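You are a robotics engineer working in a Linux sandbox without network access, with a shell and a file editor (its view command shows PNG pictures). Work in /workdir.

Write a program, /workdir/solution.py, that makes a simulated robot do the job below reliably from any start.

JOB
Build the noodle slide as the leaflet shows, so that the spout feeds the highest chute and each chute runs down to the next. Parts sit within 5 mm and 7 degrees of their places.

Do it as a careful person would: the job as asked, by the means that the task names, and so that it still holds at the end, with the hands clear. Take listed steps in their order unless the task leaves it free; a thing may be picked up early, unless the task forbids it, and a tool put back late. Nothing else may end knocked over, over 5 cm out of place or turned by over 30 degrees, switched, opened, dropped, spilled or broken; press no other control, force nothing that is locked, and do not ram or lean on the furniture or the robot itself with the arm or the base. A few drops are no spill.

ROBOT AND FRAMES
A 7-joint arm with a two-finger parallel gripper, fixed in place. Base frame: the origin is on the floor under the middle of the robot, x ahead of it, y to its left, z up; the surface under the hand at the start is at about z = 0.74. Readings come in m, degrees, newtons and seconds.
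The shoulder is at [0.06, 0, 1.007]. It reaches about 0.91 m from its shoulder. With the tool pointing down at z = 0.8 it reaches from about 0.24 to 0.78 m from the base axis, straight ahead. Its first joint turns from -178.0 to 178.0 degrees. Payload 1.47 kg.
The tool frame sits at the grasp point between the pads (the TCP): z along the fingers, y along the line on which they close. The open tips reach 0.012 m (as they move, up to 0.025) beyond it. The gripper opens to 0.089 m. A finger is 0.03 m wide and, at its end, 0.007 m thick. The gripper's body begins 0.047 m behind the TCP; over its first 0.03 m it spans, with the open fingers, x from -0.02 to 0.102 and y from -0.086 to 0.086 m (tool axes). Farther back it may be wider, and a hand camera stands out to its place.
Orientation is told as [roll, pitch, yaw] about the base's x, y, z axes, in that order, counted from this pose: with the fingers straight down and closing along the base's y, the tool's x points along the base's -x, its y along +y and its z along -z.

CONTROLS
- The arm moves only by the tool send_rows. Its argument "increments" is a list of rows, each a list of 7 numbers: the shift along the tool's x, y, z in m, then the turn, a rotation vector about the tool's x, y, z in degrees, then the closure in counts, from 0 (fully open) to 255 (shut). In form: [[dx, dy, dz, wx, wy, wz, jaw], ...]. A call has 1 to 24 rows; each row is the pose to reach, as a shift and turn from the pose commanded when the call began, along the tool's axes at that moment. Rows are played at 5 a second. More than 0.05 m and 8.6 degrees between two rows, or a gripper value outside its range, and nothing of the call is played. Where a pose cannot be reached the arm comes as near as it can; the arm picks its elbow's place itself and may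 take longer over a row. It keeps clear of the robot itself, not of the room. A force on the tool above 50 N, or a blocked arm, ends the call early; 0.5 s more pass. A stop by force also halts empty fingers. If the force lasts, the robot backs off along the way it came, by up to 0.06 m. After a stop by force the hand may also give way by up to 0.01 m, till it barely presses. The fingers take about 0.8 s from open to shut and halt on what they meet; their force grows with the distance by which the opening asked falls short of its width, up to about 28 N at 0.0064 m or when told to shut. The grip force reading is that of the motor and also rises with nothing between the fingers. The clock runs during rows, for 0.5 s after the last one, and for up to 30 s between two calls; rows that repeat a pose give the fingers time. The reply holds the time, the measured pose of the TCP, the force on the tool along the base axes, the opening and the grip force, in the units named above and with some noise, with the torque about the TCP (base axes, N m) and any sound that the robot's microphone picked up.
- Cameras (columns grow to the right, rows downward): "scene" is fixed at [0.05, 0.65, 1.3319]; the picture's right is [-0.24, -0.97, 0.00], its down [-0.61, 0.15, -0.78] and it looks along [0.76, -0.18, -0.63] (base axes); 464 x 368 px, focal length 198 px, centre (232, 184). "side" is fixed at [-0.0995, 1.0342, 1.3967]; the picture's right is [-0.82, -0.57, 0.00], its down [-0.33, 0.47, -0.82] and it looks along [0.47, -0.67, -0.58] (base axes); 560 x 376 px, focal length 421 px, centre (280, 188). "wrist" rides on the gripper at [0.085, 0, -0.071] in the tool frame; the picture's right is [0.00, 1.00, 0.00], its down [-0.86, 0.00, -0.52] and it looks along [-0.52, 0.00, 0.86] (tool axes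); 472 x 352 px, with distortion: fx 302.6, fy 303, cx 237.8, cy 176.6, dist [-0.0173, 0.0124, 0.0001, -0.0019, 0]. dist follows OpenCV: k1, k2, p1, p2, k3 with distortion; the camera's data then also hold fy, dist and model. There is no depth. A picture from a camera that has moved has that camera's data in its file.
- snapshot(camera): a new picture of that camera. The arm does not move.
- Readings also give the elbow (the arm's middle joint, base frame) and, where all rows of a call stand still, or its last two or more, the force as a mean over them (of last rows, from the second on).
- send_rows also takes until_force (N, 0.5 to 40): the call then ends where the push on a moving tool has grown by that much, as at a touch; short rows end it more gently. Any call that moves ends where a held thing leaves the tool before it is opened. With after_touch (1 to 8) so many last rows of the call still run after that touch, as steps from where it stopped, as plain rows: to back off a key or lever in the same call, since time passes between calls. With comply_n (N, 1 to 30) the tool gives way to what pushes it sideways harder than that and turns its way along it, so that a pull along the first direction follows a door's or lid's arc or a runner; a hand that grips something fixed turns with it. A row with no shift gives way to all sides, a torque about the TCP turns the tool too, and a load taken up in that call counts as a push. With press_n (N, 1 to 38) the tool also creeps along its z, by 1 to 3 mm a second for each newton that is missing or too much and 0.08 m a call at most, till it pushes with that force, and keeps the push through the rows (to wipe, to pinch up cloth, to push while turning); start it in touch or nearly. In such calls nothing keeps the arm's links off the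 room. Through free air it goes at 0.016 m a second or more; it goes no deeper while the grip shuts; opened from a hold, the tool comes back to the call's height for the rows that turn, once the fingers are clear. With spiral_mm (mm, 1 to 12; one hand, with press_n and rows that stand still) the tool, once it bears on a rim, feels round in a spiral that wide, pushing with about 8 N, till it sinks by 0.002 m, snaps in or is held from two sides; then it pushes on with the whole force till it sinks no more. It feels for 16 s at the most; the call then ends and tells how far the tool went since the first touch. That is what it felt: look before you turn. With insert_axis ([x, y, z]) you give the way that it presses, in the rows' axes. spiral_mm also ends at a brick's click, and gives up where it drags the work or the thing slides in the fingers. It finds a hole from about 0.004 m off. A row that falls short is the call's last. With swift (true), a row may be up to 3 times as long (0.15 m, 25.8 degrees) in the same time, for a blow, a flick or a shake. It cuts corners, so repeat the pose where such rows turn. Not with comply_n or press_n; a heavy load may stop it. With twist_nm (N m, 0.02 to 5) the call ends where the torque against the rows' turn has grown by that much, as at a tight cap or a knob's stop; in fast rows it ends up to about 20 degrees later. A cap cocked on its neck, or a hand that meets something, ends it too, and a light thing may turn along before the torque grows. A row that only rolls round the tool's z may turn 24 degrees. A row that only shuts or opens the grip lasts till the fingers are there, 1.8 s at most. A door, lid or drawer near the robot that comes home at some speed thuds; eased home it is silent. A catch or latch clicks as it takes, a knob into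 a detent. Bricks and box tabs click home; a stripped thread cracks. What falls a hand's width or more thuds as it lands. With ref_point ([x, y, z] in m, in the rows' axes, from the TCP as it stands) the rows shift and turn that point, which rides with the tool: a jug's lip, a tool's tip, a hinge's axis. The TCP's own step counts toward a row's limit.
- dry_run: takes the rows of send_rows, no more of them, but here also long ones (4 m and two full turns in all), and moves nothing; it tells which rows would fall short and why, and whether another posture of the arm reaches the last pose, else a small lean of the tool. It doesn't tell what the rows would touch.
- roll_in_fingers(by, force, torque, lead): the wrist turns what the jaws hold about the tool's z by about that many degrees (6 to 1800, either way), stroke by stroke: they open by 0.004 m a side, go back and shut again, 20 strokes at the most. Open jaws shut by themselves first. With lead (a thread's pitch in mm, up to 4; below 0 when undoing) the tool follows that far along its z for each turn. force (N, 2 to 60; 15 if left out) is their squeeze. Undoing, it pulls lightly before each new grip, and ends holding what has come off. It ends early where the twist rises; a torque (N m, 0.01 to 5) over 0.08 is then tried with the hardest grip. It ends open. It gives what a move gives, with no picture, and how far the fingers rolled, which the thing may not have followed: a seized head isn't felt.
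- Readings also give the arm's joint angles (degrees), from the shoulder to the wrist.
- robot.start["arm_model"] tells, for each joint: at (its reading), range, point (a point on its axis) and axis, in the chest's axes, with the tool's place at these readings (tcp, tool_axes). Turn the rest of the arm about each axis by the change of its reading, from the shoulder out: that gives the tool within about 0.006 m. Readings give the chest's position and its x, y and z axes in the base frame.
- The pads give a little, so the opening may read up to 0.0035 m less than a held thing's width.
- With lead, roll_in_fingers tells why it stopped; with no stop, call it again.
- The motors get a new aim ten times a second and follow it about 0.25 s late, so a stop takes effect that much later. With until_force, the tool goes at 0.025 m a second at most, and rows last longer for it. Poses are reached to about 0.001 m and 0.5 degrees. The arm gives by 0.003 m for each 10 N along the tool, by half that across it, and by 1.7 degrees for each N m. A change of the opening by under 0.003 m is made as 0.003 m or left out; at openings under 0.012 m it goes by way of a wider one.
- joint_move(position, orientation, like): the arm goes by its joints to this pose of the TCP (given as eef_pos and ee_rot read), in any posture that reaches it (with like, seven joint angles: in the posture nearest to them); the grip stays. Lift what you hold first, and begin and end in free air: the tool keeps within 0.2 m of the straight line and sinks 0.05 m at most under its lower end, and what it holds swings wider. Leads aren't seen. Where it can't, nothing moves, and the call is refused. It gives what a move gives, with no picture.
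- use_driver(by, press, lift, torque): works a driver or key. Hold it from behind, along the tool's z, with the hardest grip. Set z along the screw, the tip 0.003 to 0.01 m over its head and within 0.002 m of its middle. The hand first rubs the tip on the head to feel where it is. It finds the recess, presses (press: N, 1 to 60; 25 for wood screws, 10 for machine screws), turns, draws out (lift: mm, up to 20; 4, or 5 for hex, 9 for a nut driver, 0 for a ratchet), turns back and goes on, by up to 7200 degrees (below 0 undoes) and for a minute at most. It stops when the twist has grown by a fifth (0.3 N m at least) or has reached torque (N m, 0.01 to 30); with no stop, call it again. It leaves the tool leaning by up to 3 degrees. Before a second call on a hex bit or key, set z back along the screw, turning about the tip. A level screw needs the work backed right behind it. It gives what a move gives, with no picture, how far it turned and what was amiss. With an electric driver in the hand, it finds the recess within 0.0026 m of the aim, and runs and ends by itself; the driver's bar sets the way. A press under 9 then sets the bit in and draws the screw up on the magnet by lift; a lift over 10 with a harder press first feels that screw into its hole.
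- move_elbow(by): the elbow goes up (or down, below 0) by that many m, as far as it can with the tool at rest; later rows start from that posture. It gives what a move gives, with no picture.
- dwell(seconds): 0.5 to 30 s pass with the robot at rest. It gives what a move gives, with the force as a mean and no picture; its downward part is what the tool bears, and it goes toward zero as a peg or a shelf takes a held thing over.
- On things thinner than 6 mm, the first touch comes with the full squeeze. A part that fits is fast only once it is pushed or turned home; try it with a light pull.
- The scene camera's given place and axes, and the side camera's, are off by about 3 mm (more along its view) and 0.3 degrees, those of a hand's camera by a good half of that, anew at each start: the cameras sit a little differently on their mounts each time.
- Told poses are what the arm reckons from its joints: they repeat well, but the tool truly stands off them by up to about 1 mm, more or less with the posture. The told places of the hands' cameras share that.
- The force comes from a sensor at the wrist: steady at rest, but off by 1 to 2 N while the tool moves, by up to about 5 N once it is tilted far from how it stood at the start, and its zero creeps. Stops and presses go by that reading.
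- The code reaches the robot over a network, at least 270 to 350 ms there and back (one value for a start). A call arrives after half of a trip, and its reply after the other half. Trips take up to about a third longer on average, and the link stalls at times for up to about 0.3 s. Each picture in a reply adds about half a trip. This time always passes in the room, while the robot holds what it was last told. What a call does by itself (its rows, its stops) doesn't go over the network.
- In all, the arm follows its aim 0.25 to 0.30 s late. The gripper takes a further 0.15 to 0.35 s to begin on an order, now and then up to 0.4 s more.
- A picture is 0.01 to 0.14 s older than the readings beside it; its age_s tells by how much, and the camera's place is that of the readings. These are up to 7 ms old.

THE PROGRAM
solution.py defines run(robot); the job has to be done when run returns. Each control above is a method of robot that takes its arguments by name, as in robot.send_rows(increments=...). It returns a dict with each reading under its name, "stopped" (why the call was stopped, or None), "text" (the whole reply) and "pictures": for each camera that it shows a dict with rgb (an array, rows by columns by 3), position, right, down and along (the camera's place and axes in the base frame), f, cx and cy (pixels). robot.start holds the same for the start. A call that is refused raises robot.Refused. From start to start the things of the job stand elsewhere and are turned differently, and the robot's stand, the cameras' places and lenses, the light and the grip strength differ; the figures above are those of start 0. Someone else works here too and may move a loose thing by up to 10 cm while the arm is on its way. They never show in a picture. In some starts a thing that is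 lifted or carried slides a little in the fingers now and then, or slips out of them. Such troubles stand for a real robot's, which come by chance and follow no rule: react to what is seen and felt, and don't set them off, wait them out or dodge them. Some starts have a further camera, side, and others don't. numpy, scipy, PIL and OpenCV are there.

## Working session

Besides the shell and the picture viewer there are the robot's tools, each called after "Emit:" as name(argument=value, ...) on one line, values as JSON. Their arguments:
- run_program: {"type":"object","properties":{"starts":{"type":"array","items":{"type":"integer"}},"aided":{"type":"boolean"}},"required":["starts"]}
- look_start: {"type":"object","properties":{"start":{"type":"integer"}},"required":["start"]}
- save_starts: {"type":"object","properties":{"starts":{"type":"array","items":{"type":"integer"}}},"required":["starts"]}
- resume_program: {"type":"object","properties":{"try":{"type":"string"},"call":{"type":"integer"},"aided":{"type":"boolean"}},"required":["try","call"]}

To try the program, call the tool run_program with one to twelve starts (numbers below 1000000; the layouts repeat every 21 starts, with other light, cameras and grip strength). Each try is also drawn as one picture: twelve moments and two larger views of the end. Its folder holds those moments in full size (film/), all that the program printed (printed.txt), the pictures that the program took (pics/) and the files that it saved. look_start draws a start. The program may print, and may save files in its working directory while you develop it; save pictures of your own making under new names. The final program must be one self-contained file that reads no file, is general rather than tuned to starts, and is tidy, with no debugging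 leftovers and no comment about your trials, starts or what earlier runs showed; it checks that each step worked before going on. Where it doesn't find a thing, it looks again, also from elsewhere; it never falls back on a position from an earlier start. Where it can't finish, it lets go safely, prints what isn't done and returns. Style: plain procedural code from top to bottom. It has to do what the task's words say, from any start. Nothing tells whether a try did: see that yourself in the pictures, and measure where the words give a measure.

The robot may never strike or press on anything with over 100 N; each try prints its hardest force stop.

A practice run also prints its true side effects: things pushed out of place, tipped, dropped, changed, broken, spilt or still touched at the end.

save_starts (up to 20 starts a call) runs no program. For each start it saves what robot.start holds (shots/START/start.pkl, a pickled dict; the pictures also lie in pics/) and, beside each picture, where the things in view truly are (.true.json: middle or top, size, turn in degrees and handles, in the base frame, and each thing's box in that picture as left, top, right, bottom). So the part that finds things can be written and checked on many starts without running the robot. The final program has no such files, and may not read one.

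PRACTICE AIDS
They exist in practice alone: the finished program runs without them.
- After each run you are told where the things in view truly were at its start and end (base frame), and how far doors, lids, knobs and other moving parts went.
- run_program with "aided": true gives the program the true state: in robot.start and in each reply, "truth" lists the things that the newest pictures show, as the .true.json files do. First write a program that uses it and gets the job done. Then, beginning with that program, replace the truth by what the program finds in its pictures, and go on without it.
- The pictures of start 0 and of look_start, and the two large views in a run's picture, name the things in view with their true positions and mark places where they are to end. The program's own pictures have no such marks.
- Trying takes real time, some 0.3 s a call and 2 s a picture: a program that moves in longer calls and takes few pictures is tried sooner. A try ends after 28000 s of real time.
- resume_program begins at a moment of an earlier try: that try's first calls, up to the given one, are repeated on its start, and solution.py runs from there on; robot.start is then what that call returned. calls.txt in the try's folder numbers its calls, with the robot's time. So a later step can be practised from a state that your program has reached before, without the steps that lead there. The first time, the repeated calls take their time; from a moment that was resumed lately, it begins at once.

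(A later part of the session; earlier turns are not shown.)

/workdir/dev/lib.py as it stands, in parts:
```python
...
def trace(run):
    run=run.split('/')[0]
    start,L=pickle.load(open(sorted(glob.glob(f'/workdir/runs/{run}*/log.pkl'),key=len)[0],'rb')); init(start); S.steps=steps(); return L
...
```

```bash
cd /workdir && ls runs | tail -7 && cat > dev/tr.sh <<'E'
#!/bin/bash
# tr.sh run from to : notable events only (ALL=1 for everything)
F=" line\| snug\| basin score 0.[5-9]\| note .* 0.[5-9]. \(seated\|loose\)\| near\| put\| stock\| held 0.[5-9]. w [0-9./]* *err\|hand 0.[5-9]. slid [0-2]\.\| gap -\?[0-2]\."
[ -n "$ALL" ] && F=" line *$"
grep -v "$F" /workdir/runs/$1/trace.txt | awk -v a=${2:-0} -v b=${3:-99999} '($1+0>=a && $1+0<=b) || $1=="STOP"' | sed 's/stopped in row [0-9]*: //; s/; the commanded.*//; s/ tilt 0\/0//; s/, /,/g; s/  */ /g; s/chute on the //; s/price //' | cut -c1-80 | paste -sd'|' | sed 's/| /|/g'
E
for s in 22 24 33 36 25 27; do echo "--- $s"; dev/tr.sh 019_start$s; done
```

```text
018_start10
019_start22
019_start24
019_start25
019_start27
019_start33
019_start36
--- 22
 77 survey|77 == strainer seat 2.1 grip 0.0|92 held 0.60 w 52.5/52.2 moved err [-4,2,0] yaw -27 tilt 3/0|STOP joint_move the held thing left the tool|97 PRINT the part slipped out of the fingers|122 PRINT no way to take the strainer|148 PRINT no way to take the strainer|176 PRINT no way to take the strainer|202 PRINT no way to take the strainer|202 PRINT not done: strainer,pump,short post,medium post,tall post,short post,c|202 end
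--- 24
 85 survey|85 == strainer seat 0.6 grip 0.0|98 held 0.57 w 50.8/52.3 moved err [-3,1,0] yaw 25 tilt 3/0|105 hand 0.45 slid 26.3 err [0,1,-2] yaw 27 tilt 17/3|113 hand 0.46 slid 2.6 err [0,1,-3] yaw 27 tilt 2/15|122 hand 0.51 slid 25.6 err [6,-1,-24] yaw 26 tilt 7/13|132 == pump seat 7.1 grip 5.8|STOP send_rows the held thing left the tool|148 PRINT the part slipped out of the fingers|171 == pump seat 7.1 grip 5.8|197 hand 0.66 slid 9.1 err [0,1,0] yaw 0 tilt 4/4|211 basin score 0.46 393 [-0.6 -0.1 0.8] -0.3|211 == short post seat 2.9 grip 0.2|246 == medium post seat 0.2 grip 0.0|268 hand 0.48 slid 1.0 err [0,1,3] yaw 0|273 hand 0.58 slid 3.1 err [-1,1,0] yaw -0|277 == tall post seat 0.2 grip 0.0|310 basin score 0.47 584 [ 0.1 -0. -0.2] -0.0|310 == short post seat 2.4 grip 0.0|346 gap 10.7|350 press 0.0: -0.7 [-0. -3.1]|358 basin score 0.42 475 [ 0.1 -0.1 -0.7] -0.0|358 == medium post seat 1.6 grip 0.2|400 == tall post move 6.4 grip 4.4|428 hand 0.60 slid 6.0 err [-1,1,0] yaw -0 tilt 2/3|438 == tall post seat 0.9 grip 0.2|480 basin score 0.44 315 [-0.1 0.2 -0.1] 0.0|480 == riser seat 3.9 grip 0.2|496 no route [ 47. 39. 1. 63. 4. 69. -30.] [ 44.5 -31.4 -1.7 156.9 11.4 54.6 -9|540 == riser seat 3.6 grip 0.2|574 hand 0.59 slid 8.1 err [0,0,1] yaw 1 tilt 1/1|592 == spout seat 2.5 grip 1.0|647 PRINT the noodle slide is built|647 end
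--- 33
 10 basin score 0.24 1151 [-1.3 0.8 0.1] 1.3|127 survey|127 == strainer seat 0.6 grip 0.0|157 == pump seat 4.4 grip 4.2|188 == short post seat 1.7 grip 0.2|212 gap 9.9|215 press 0.0: -0.9 [ 0.2 -0.9]|224 == medium post seat 0.8 grip 0.2|253 gap 8.9|257 press 0.0: -0.2 [-0.3 -0.3]|266 basin score 0.44 627 [-0.3 -0.6 -0.4] -0.4|266 == tall post seat 0.0 grip 0.0|301 == short post seat 0.6 grip 0.0|332 == medium post seat 0.6 grip 0.2|380 basin score 0.49 416 [ 0.4 -0.2 -0.2] 0.1|380 PRINT no chute in sight|438 note chute 0.43 loose err [-16,215,7] yaw 18 tilt 9/0|438 PRINT no way to take the chute|477 note chute 0.30 lost err [-60,217,4] yaw 15 tilt 12/0|477 == tall post seat 5.4 grip 2.1|525 basin score 0.45 428 [ 0.1 -0.2 -0.1] -0.3|525 == riser seat 3.8 grip 0.2|555 hand 0.63 slid 3.0 err [1,1,4] yaw -2 tilt 1/1|560 gap 3.3|563 press 0.0: 3.3 [0.5 0.3]|572 == spout seat 1.6 grip 0.0|626 PRINT the noodle slide is built|626 end
--- 36
 86 survey|86 == strainer seat 0.7 grip 0.0|99 held 0.64 w 52.1/52.3 moved err [-4,0,0] yaw -22 tilt 3/0|111 gap 5.0|114 press 0.0: -1.2 [-0.4 -1. ]|124 == pump seat 7.2 grip 5.8|145 hand 0.67 slid 6.8 err [-1,0,0] yaw 1 tilt 1/1|158 == short post seat 1.7 grip 0.2|181 hand 0.55 slid 4.3 err [-2,1,1] yaw -2 tilt 1/0|188 gap 11.4|192 press 0.0: 0.4 [-0.7 -0.1]|200 == medium post seat 0.2 grip 0.0|231 == tall post seat 0.4 grip 0.2|260 == short post seat 1.9 grip 0.2|268 note chute 0.23 lost err [35,-1,5] yaw 0|268 PRINT the chute is not where it was|295 == short post seat 2.4 grip 0.7|332 hand 0.66 slid 8.4 err [-1,0,-2] yaw 1 tilt 4/0|341 hand 0.84 slid 7.6 err [-2,2,1] yaw 0 tilt 3/3|353 basin score 0.48 479 [-0.3 -0.3 -0.6] 0.1|353 == medium post move 7.3 grip 5.0|379 hand 0.74 slid 3.1 err [-3,0,1] yaw 0 tilt 0/1|395 == medium post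 seat 1.1 grip 0.2|429 basin score 0.48 408 [0.1 0.2 0. ] 0.1|429 == tall post seat 11.8 grip 4.9|463 == riser seat 9.6 grip 6.6|482 held 0.48 w 14.0/14.0 err [-1,1,0] yaw -0|503 == spout seat 5.9 grip 3.1|527 hand 0.74 slid 6.3 err [-1,1,0] yaw 0 tilt 4/4|562 PRINT the noodle slide is built|562 end
--- 25
 80 survey|80 == strainer seat 0.6 grip 0.0|97 held 0.65 w 51.5/52.3 moved err [0,-1,0] yaw -8 tilt 3/0|114 == pump seat 5.6 grip 4.9|147 == short post seat 2.3 grip 1.3|164 held 0.54 w 30.4/32.4 moved err [-2,1,0] yaw -1 tilt 1/0|181 == medium post seat 0.2 grip 0.0|214 == tall post seat 0.2 grip 0.0|244 == short post seat 1.9 grip 0.2|269 hand 0.67 slid 3.0 err [-1,1,2] yaw -0 tilt 1/0|286 basin score 0.47 467 [ 0.2 0.1 -0.5] 0.0|286 == medium post seat 2.9 grip 0.6|328 == tall post move 4.1 grip 2.4|353 hand 0.57 slid 3.0 err [-1,0,0] yaw 0 tilt 1/0|369 == tall post seat 0.5 grip 0.2|402 basin score 0.47 314 [ 0.4 0.1 -0.2] -0.1|402 == riser seat 4.5 grip 0.2|439 == spout seat 4.2 grip 1.0|490 PRINT the noodle slide is built|490 end
--- 27
 51 basin score 0.46 4084 [-1.8 3.2 -0.8] 0.0|82 survey|82 == strainer seat 1.8 grip 0.0|98 held 0.60 w 50.4/52.3 moved err [-1,1,1] yaw -25 tilt 3/0|111 gap 5.6|114 press 0.0: -0.9 [-0.4 -0.6]|123 == pump seat 7.1 grip 5.8|135 held 0.62 w 14.0/14.0 moved err [0,-3,2] yaw 0 tilt 1/0|145 hand 0.62 slid 3.7 err [0,-2,2] yaw -0 tilt 1/1|154 basin score 0.49 463 [-0.1 0.2 0.4] 0.1|154 == short post seat 2.6 grip 1.5|164 note short post 0.49 loose err [0,-3,0] yaw -1|171 held 0.50 w 30.4/32.4 moved err [0,-3,0] yaw -1 tilt 1/0|187 == medium post seat 0.1 grip 0.0|203 held 0.55 w 30.8/32.4 moved err [0,-2,0] yaw -0 tilt 1/0|220 == tall post seat 0.5 grip 0.2|228 note tall post 0.49 loose err [0,-2,1] yaw 1|243 hand 0.49 slid 1.3 err [1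,-3,1] yaw 1|248 hand 0.47 slid 0.7 err [0,-2,0] yaw 1|253 basin score 0.45 607 [ 0.4 0.1 -0. ] 0.1|253 note tall post 0.48 seated err [1,-1,4] yaw -1|253 == short post seat 0.4 grip 0.2|282 basin score 0.43 263 [ 0.1 -0. 0.1] -0.0|282 == medium post seat 4.1 grip 2.6|316 basin score 0.49 391 [-0.1 -0.3 0.1] 0.0|316 == tall post seat 8.3 grip 4.8|350 == riser seat 9.6 grip 6.6|388 note riser 0.49 seated err [0,-2,3] yaw 44|388 == spout seat 9.2 grip 2.3|446 PRINT the noodle slide is built|446 end
```

```bash
cd /workdir && ls && wc -l src/*.py && ls runs 2>/dev/null | tail
```

```text
dev
pics
runs
shots
solution.py
src
start0
v
   60 src/a_head.py
  108 src/b_shapes.py
  220 src/c_arm.py
  190 src/d_see.py
  202 src/e_find.py
  151 src/f_plan.py
  188 src/g_look.py
  261 src/h_job.py
 1380 total
017_start2
017_start8
017_start9
018_start10
019_start22
019_start24
019_start25
019_start27
019_start33
019_start36
```

```bash
cd /workdir && cat src/a_head.py src/b_shapes.py src/c_arm.py
```

```text
"""Builds the noodle slide: finds the parts with the hand camera, then seats them in the leaflet's order."""
import heapq
from itertools import islice
from types import SimpleNamespace

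import cv2
import numpy as np
from scipy import ndimage
from scipy.spatial import cKDTree
from scipy.spatial.transform import Rotation

TABLE = 0.74
FULL_OPEN = 0.0887
DOWN = np.diag([-1.0, 1.0, -1.0, 1.0])
S = SimpleNamespace()


class Trouble(Exception):
    """Something did not go as planned; the robot takes stock before it goes on."""


# ---------------------------------------------------------------- frames

def frame(x=0.0, y=0.0, z=0.0, yaw=0.0, pitch=0.0, roll=0.0):
    T = np.eye(4)
    T[:3, :3] = Rotation.from_euler('xyz', [roll, pitch, yaw], degrees=True).as_matrix()
    T[:3, 3] = x, y, z
    return T


def inverse(T):
    return np.linalg.inv(T)


def apply(T, points):
    return points @ np.swapaxes(T[..., :3, :3], -1, -2) + (T[:3, 3] if T.ndim == 2 else T[..., None, :3, 3])


def shifted(T, by):
    T = T.copy()
    T[..., :3, 3] += by
    return T


def angle_between(A, B):
    return np.degrees(np.arccos(np.clip(((A[..., :3, :3] * B[..., :3, :3]).sum((-1, -2)) - 1) / 2, -1, 1)))


def tilt_of(T):
    return np.degrees(np.arccos(np.clip(T[..., 2, 2], -1, 1)))


def yaw_of(T):
    return np.degrees(np.arctan2(T[..., 1, 0], T[..., 0, 0]))


def unit(v):
    return v / (np.linalg.norm(v, axis=-1, keepdims=True) + 1e-12)


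# ---------------------------------------------------------------- shapes of the kit (given in mm)

GREEN, PALE, BLUE, WHITE, WICKER, WOOD, DARK = range(7)
SHOULDERS = {'short post': 50, 'medium post': 93, 'tall post': 136, 'riser': 152, 'pump': 40}
PEGS = {'short post': (30, -69.5), 'medium post': (80, 8), 'tall post': (0, 63)}
RING, PUMP_FRAME, BASIN_FLOOR, PEG_FOOT = (-60, -59.5), (-101, 63), 7.5, 13.2


def circle(r, z, n=32):
    a = np.arange(n) * 2 * np.pi / n
    return np.c_[r * np.cos(a), r * np.sin(a), np.full(n, z)]


def oblong(half_x, half_y, r, z):
    a = np.radians(np.linspace(0, 90, 5 if r else 1) + 90 * np.arange(4)[:, None])
    sx, sy = np.array([[1, -1, -1, 1], [1, 1, -1, -1]])[..., None]
    return np.c_[(sx * (half_x - r) + r * np.cos(a)).ravel(), (sy * (half_y - r) + r * np.sin(a)).ravel(), np.full(a.size, z)]


def trough(r, x):
    a = np.linspace(0, np.pi, 14)
    return np.c_[np.full(14, x), -r * np.cos(a), -r * np.sin(a)]


def loft(rings, colour, at=np.eye(4), hollow=False, creases=True):
    """A closed solid through rings of equal length; a hollow one joins its last ring to its first."""
    n, m = len(rings[0]), len(rings)
    faces = []
    for k in range(m if hollow else m - 1):
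        for i in range(n):
            a, b, c, d = k * n + i, k * n + (i + 1) % n, (k + 1) % m * n + (i + 1) % n, (k + 1) % m * n + i
            faces += [(a, b, c), (a, c, d)]
    for i in range(0 if hollow else n // 2 - 1):
        for a, b, c in ((i, i + 1, n - 2 - i), (i, n - 2 - i, n - 1 - i)):
            faces += [(a, c, b), ((m - 1) * n + a, (m - 1) * n + b, (m - 1) * n + c)]
    return apply(at, np.vstack(rings)) / 1000, np.array(faces), colour, creases


def lathe(profile, colour, at=np.eye(4), hollow=False):
    return loft([circle(r, z) for r, z in profile], colour, at, hollow)


def peg(z, colour, at=np.eye(4)):
    return loft([oblong(7, 7, 0, z), oblong(7, 7, 0, z + 12.5), oblong(5.7, 5.7, 0, z + 14)], colour, at)


def shape(solids):
    """Triangles, boxes, points on the edges and points on the skin of a group of solids."""
    rng = np.random.default_rng(0)
    triangles, colours, edges = [], [], []
    for number, (vertices, faces, colour, creases) in enumerate(solids):
        corners = vertices[faces]
        normals = unit(np.cross(corners[:, 1] - corners[:, 0], corners[:, 2] - corners[:, 0]) * 1e6)
        sides = {}
        for k, face in enumerate(faces):
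            for i in range(3):
                sides.setdefault(tuple(sorted((face[i], face[i - 1]))), []).append(k)
        for (a, b), (k, m) in sides.items():
            along, bend = vertices[b] - vertices[a], normals[k] @ normals[m]
            n = max(1, round(np.linalg.norm(along) / 0.002)) * (bend < 0.9999)
            edges += [np.r_[vertices[a] + along * (i + 0.5) / n, unit(along), normals[k], normals[m], creases and bend < 0.85, number]
                      for i in range(n)]
        triangles.append(corners)
        colours += [colour] * len(faces)
    triangles, edges = np.vstack(triangles), np.array(edges)
    areas = np.cross(triangles[:, 1] - triangles[:, 0], triangles[:, 2] - triangles[:, 0]) / 2
    size = np.linalg.norm(areas, axis=1)
    pick = rng.choice(len(size), int(size.sum() / 0.004 ** 2), p=size / size.sum())
    return SimpleNamespace(triangles=triangles, colours=np.array(colours), edge=edges[:, :3], along=edges[:, 3:6],
                           normals=edges[:, 6:12].reshape(-1, 2, 3), crease=edges[:, 12] > 0, solid=edges[:, 13],
                           skin=(triangles[pick] * rng.dirichlet([1, 1, 1], len(pick))[..., None]).sum(1),
                           outward=unit(areas[pick] * 1e6), paint=np.array(colours)[pick],
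                           boxes=np.array([[v.min(0), v.max(0)] for v, _, _, _ in solids]))


def kit_shapes():
    """Each part stands on its origin with its socket along z; its telling detail is its peg, its nozzle or its ends."""
    solids = {}
    for name in PEGS:
        top = SHOULDERS[name]
        nodes = [p for z in np.arange(34, top, 42.5) for p in ((15.4, z - 3), (16.3, z), (15.4, z + 3))]
        solids[name] = [peg(top, GREEN), lathe([(15.4, 0), *nodes, (15.3, top)], GREEN)]
    solids['riser'] = [peg(152, WHITE), lathe([(11.1, 15.5), (11.1, 152)], WHITE), lathe([(16.1, 0), (16.1, 15.5)], WHITE)]
    solids['pump'] = [peg(39.7, WHITE), loft([oblong(22, 22, 5, 0), oblong(22, 22, 5, 37.7), oblong(20, 20, 3, 39.7)], BLUE)]
    solids['strainer'] = [lathe([(22.7, 4), (24.9, 4), (24.9, 43.3), (26.2, 43.3), (26.2, 47.7), (22.7, 47.7)], WICKER, hollow=True),
                          lathe([(24.9, 0), (24.9, 4)], WICKER)]
    bend = [frame(39.5 + 6.3 * np.sin(np.radians(a)), 0, 18 + 6.3 * np.cos(np.radians(a)), pitch=90 + a) for a in range(0, 91, 18)]
    pipe = [frame(15, 0, 24.3, pitch=90), *bend, frame(45.8, 0, 11.6, pitch=180)]
    solids['spout'] = [lathe([(16, 0), (16, 28), (13, 32)], BLUE), loft([apply(T, circle(4.5, 0, 16)) for T in pipe], WHITE)]
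    slope = frame(z=42, pitch=7)
    solids['chute'] = [loft([np.vstack([trough(19.2, x), trough(17, x)[::-1]]) for x in (-70.8, 75.2)], PALE, slope),
                       loft([trough(19.2, x) for x in (-74.6, -70.8)], PALE, slope),
                       loft([np.vstack([trough(20, x), trough(19.2, x)[::-1]]) for x in (-74.6, 75.2)], GREEN, slope, creases=False),
                       lathe([(15.8, 0), (15.8, 22)], GREEN)]
    solids['basin'] = [lathe([(26.8, BASIN_FLOOR), (31.1, BASIN_FLOOR), (31.1, 14.4), (26.8, 14.4)], PALE, frame(*RING), True),
                       loft([oblong(w, w, r, z) for w, r, z in ((22.4, 2, BASIN_FLOOR), (26.4, 6, BASIN_FLOOR), (26.4, 6, 18.7), (22.4, 2, 18.7))],
                            PALE, frame(*PUMP_FRAME), True)]
    for place in PEGS.values():
        solids['basin'] += [peg(PEG_FOOT, PALE, frame(*place)), lathe([(19, BASIN_FLOOR), (19, PEG_FOOT)], PALE, frame(*place))]
    solids['basin wall'] = [loft([oblong(137 - d, 102 - d, 20 - d, z) for d, z in ((4, 7), (4, 0), (0, 0), (0, 30), (4, 30))], DARK, frame(y=-1.5), True),
                            loft([oblong(133, 98, 16, z) for z in (0, 7)], DARK, frame(y=-1.5))]
    shapes = {name: shape(group) for name, group in solids.items()}
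    for name, model in shapes.items():
        model.detail = abs(model.along[:, 0]) < 0.5 if name == 'chute' else (model.solid == (name == 'spout')) & (name in (*SHOULDERS, 'spout'))
    shapes['chute'].detail &= abs(shapes['chute'].edge[:, 0]) > 0.05
    return shapes


# ---------------------------------------------------------------- the arm: kinematics, clearance, paths

def forward(q):
    """Tool frames, joint points and joint axes for rows of joint angles."""
    arm = S.arm
    turn = np.radians(np.atleast_2d(q) - arm['at'])
    R, t = np.tile(np.eye(3), (len(turn), 1, 1)), np.tile(S.chest, (len(turn), 1))
    points, axes = [], []
    for j in range(7):
        points.append(R @ arm['point'][j] + t)
        axes.append(R @ arm['axis'][j])
        K = np.cross(np.eye(3), arm['axis'][j])
        R = R @ (np.eye(3) + np.sin(turn[:, j, None, None]) * K + (1 - np.cos(turn[:, j, None, None])) * (K @ K))
        t = points[-1] - R @ arm['point'][j]
    T = np.tile(np.eye(4), (len(turn), 1, 1))
    T[:, :3, :3], T[:, :3, 3] = R @ arm['tool_axes'].T, R @ arm['tcp'] + t
    return T, np.stack(points, 1), np.stack(axes, 1)


def solve(goals, q, steps=40):
    """Joint angles near q for the tool frames, and which of them are reached."""
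    low, high = S.arm['range'][:, 0] + 7, S.arm['range'][:, 1] - 4
    low[3], high[6] = 33, high[6] - 3
    q = np.clip(np.broadcast_to(q, (len(goals), 7)), low, high)
    for step in range(steps):
        T, points, axes = forward(q)
        spin = np.cross(T[:, :3, :3], goals[:, :3, :3], axis=1).sum(2) / 2
        miss = np.hstack([goals[:, :3, 3] - T[:, :3, 3], 0.25 * spin])
        J = np.concatenate([np.cross(axes, T[:, None, :3, 3] - points), 0.25 * axes], 2)
        pull = -np.radians(q) * [0, 0, 0.15, 0, 0.05, 0, 0] * (step < steps - 20)
        rest = miss - (pull[:, None] @ J)[:, 0]
        dq = pull + (J @ np.linalg.solve(J.transpose(0, 2, 1) @ J + 1e-4 * np.eye(6), rest[..., None]))[..., 0]
        q = np.clip(q + np.degrees(dq) / np.maximum(1, np.abs(dq).max(1, keepdims=True) / 0.4), low, high)
    return q, (np.linalg.norm(miss, axis=1) < 0.001) & (angle_between(T, goals) < 5)


def postures(goals):
    """An easy posture for each tool frame and how awkward it is (inf where there is none)."""
    out = goals[:, :3, 3] - 0.2 * goals[:, :3, 2] - S.shoulder
    q = np.tile([0.0, 15, 0, 100, 0, 65, 0], (len(goals), 1))
    q[:, 0] = np.degrees(np.arctan2(out[:, 1], out[:, 0]))
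    M = forward(q)[0][:, :3, :3].transpose(0, 2, 1) @ goals[:, :3, :3]
    q[:, 6] = np.degrees(np.arctan2(M[:, 1, 0] - M[:, 0, 1], M[:, 0, 0] + M[:, 1, 1]))
    q, ok = solve(goals, q)
    cost = (np.maximum(0, 60 - q[:, 3]) / 15 + np.maximum(0, q[:, 3] - 165) / 10 + np.maximum(0, 25 - q[:, 5]) / 10
            + np.maximum(0, -35 - q[:, 1]) / 5 + np.maximum(0, abs(q[:, 6]) - 130) / 20 + abs(q[:, 4]) / 60 + abs(q[:, 2]) / 40)
    return q, np.where(ok, cost, np.inf)


def tip_depth(width):
    return 0.0255 - (width - 0.02) ** 2 / 0.365


def hand_boxes(width):
    """The hand at this opening as boxes in the tool frame; the first two are the pads."""
    h, tip = width / 2, tip_depth(width)
    side = [[(-0.015, h, tip - 0.047), (0.015, h + 0.0075, tip)],
            [(-0.009, h + 0.005, tip - 0.05), (0.009, h + 0.014, tip - 0.011)],
            [(-0.015, h - 0.001, tip - 0.07), (0.015, h + 0.022, tip - 0.04)],
            [(-0.012, h, -0.08), (0.012, h + 0.045, tip - 0.052)]]
    fingers = [box for (a, b, c), (d, e, f) in side for box in ([(a, b, c), (d, e, f)], [(a, -e, c), (d, -b, f)])]
    return np.array(fingers + [[(-0.026, -0.052, -0.085), (0.026, 0.052, -0.046)],
                               [(-0.04, -0.052, -0.15), (0.04, 0.052, -0.085)],
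                               [(-0.064, -0.02, -0.115), (-0.03, 0.02, -0.065)],
                               [(0.064, -0.02, -0.095), (0.106, 0.02, -0.052)],
                               [(0.03, -0.012, -0.12), (0.08, 0.012, -0.075)],
                               [(-0.047, -0.047, -0.3), (0.047, 0.062, -0.15)]])


def box_gap(T, boxes, cloud):
    """The least distance from boxes in frame T to the cloud, counted up to 4 cm."""
    local = (cloud - T[:3, 3]) @ T[:3, :3]
    local = local[((local > boxes[:, 0].min(0) - 0.04) & (local < boxes[:, 1].max(0) + 0.04)).all(1), None]
    out = np.maximum(boxes[:, 0] - local, local - boxes[:, 1])
    return (np.linalg.norm(np.maximum(out, 0), axis=2) + np.minimum(out.max(2), 0)).min(initial=0.04)


def lowest(T, boxes):
    return T[..., 2, 3] + (boxes * T[..., None, None, 2, :3]).min(-2).sum(-1).min(-1)


def clearances(q, width, cloud, held=None):
    """For each row of joint angles, the gap from arm, hand and held points (tool frame) to the cloud and the table."""
    tools, points, _ = forward(q)
    boxes = hand_boxes(width)
    column = np.array([(*S.shoulder[:2], z) for z in np.arange(TABLE, 1.08, 0.03)])
    for T, P in zip(tools, points):
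        balls = np.array([P[3] + (P[4] - P[3]) * s for s in (0.2, 0.5, 0.75, 1)] + [(P[4] + P[6] - 0.1 * T[:3, 2]) / 2])
        gap = min(cloud.query(balls, distance_upper_bound=0.12)[0].min() - 0.075, balls[:, 2].min() - 0.075 - S.floor,
                  box_gap(T, boxes, cloud.data), lowest(T, boxes) - S.floor + 0.003,
                  box_gap(T, boxes + [[-0.07] * 3, [0.07] * 3], column))
        if held is not None:
            load = apply(T, held)
            gap = min(gap, cloud.query(load, distance_upper_bound=0.04)[0].min() - 0.002, load[:, 2].min() - S.floor + 0.008)
        yield gap


def path_clear(qs, width, cloud, held, margin):
    """Whether straight joint moves through qs keep the margin, or near their ends what those have."""
    dense = [qs[0]]
    for a, b in zip(qs, qs[1:]):
        dense += list(np.linspace(a, b, 2 + int((abs(b - a) * [0.7, 0.7, 0.5, 0.5, 0.3, 0.3, 0.15]).sum()))[1:])
    dense = np.array(dense)
    places = forward(dense)[0][:, :3, 3]
    run = np.r_[0, np.cumsum(np.linalg.norm(np.diff(places, axis=0), axis=1) + 0.0015 * abs(np.diff(dense[:, 6])))]
    first, last = clearances(dense[[0, -1]], width, cloud, held)
    need = np.minimum(margin, np.minimum(first - 0.003 + 0.1 * run, last - 0.003 + 0.1 * (run[-1] - run)))
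    order = np.argsort(np.arange(len(dense)) % 5, kind='stable')
    return all(gap >= least for gap, least in zip(clearances(dense[order], width, cloud, held), need[order]))


def raised(q, heights):
    """Postures near q with the tool at these heights, drawn in toward the shoulder where the reach asks for it."""
    T = forward(q)[0][0]
    inward = unit((S.shoulder - T[:3, 3]) * [1, 1, 0])
    pulls = (0, 0.015, 0.03, 0.06, 0.1, 0.15, 0.22, -0.04, -0.1)
    goals = np.array([shifted(T, inward * d + [0, 0, max(0, z - T[2, 3])]) for z in heights for d in pulls])
    found, ok = solve(goals, q, 20)
    found, ok = found.reshape(len(heights), -1, 7), ok.reshape(len(heights), -1)
    return [row[good.argmax()] if good.any() else None for row, good in zip(found, ok)]


def roomier(q, width, cloud, held):
    """The posture a little to the side of q that has most room."""
    T = forward(q)[0][0]
    found, ok = solve(np.array([shifted(T, side) for side in circle(0.03, 0, 12)]), q, 20)
    return found[np.where(ok, list(clearances(found, width, cloud, held)), -1).argmax()] if ok.any() else q


def arches(start, goal):
    """Joint paths from start to goal: the straight one, then ever higher ones."""
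    ends = forward([start, goal])[0][:, 2, 3]
    heights = ends.min() + np.array([0.02, 0.04, 0.06, 0.09, 0.12, 0.16, 0.2, 0.25, 0.3, 0.36, 0.43])
    paths = [[goal]]
    for z, a, middle, b in zip(heights, raised(start, heights), raised((start + goal) / 2, heights), raised(goal, heights)):
        if a is not None and b is not None:
            paths += [[a] * int(z > ends[0] + 0.004) + via + [b] * int(z > ends[1] + 0.004) + [goal]
                      for via in [[], [middle]][:1 + (middle is not None)]]
    return paths


def routes(start, goal, width, cloud, held=None):
    """Clear joint paths from start to goal: roomy ones before tight ones, low ones before high ones."""
    away, entry = roomier(start, width, cloud, held), roomier(goal, width, cloud, held)
    paths = arches(start, goal) + [path + [goal] for path in arches(start, entry)]
    detours = [[away] + path + [goal] for path in arches(away, entry)]
    for margin, options in ((0.03, paths), (0.018, paths), (0.01, paths + detours), (0.005, paths + detours)):
        yield from (path for path in options if path_clear([start] + path, width, cloud, held, margin))


# ---------------------------------------------------------------- moving

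def tool():
    return frame(*S.reading['eef_pos'], *S.reading['ee_rot'][::-1]) @ DOWN


def joints():
    return np.array(S.reading['joint angles'], float)


def counts(width):
    return int(np.clip(round(255 * (1 - width / FULL_OPEN)), 0, 255))


def rows_to(goal, step):
    move = inverse(S.aim) @ goal
    turn = Rotation.from_matrix(move[:3, :3]).as_rotvec(degrees=True)
    n = max(1, int(np.ceil(max(np.linalg.norm(move[:3, 3]) / step, np.linalg.norm(turn) / 6))))
    n = min(n, 22)
    return [[*(move[:3, 3] * k / n).tolist(), *(turn * k / n).tolist(), S.jaw] for k in range(1, n + 1)]


def take_reading(reading, aim=None):
    """Keeps the newest reading and the pose that the arm now aims at; notices a lost part."""
    S.reading = reading
    there = aim is not None and not reading['stopped'] and np.linalg.norm((tool() - aim)[:3, 3]) < 0.003 and angle_between(tool(), aim) < 2
    S.aim = aim if there else tool()
    if S.held and ('left the tool' in (reading['stopped'] or '') or reading['grip_width'] < S.held.width - 0.008):
        S.held.T, S.held, S.jaw = None, None, counts(0.02)
        raise Trouble('the part slipped out of the fingers')


def line(goal, step=0.025, **options):
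    """Moves the tool straight to a frame; returns why it stopped, if it did."""
    rows = rows_to(goal, step)
    take_reading(S.robot.send_rows(increments=rows + rows[-1:] * (not options), **options), goal)
    log('line', S.reading['stopped'] or '', quiet=not S.reading['stopped'])
    return S.reading['stopped']


def set_jaw(width):
    if S.jaw != counts(width):
        S.jaw = counts(width)
        take_reading(S.robot.send_rows(increments=[[0, 0, 0, 0, 0, 0, S.jaw]] * 2), S.aim)


def joint_move(goal, q):
    """Goes to a tool frame in posture q; returns whether the robot found a way."""
    turn = Rotation.from_matrix((goal @ DOWN)[:3, :3]).as_euler('xyz', degrees=True)
    try:
        take_reading(S.robot.joint_move(position=goal[:3, 3].tolist(), orientation=turn.tolist(), like=q.tolist()), goal)
    except S.robot.Refused:
        log('refused', q.round(), joints())
        return False
    if S.reading['stopped']:
        raise Trouble('the arm was stopped: ' + S.reading['stopped'])
    return True


def travel(goal, q, cloud):
    """Goes to a tool frame in posture q along a clear path; returns whether it arrived."""
    held = S.held and apply(S.held.in_hand, S.shapes[S.held.kind].skin[::3])
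    for attempt in range(3):
        path = next(islice(routes(joints(), q, S.reading['grip_width'], cloud, held), attempt, None), None)
        if path is None:
            log('no route', q.round(), joints())
            return False
        if all(joint_move(forward(via)[0][0], via) for via in path[:-1]) and joint_move(goal, q):
            return True
    return False
```

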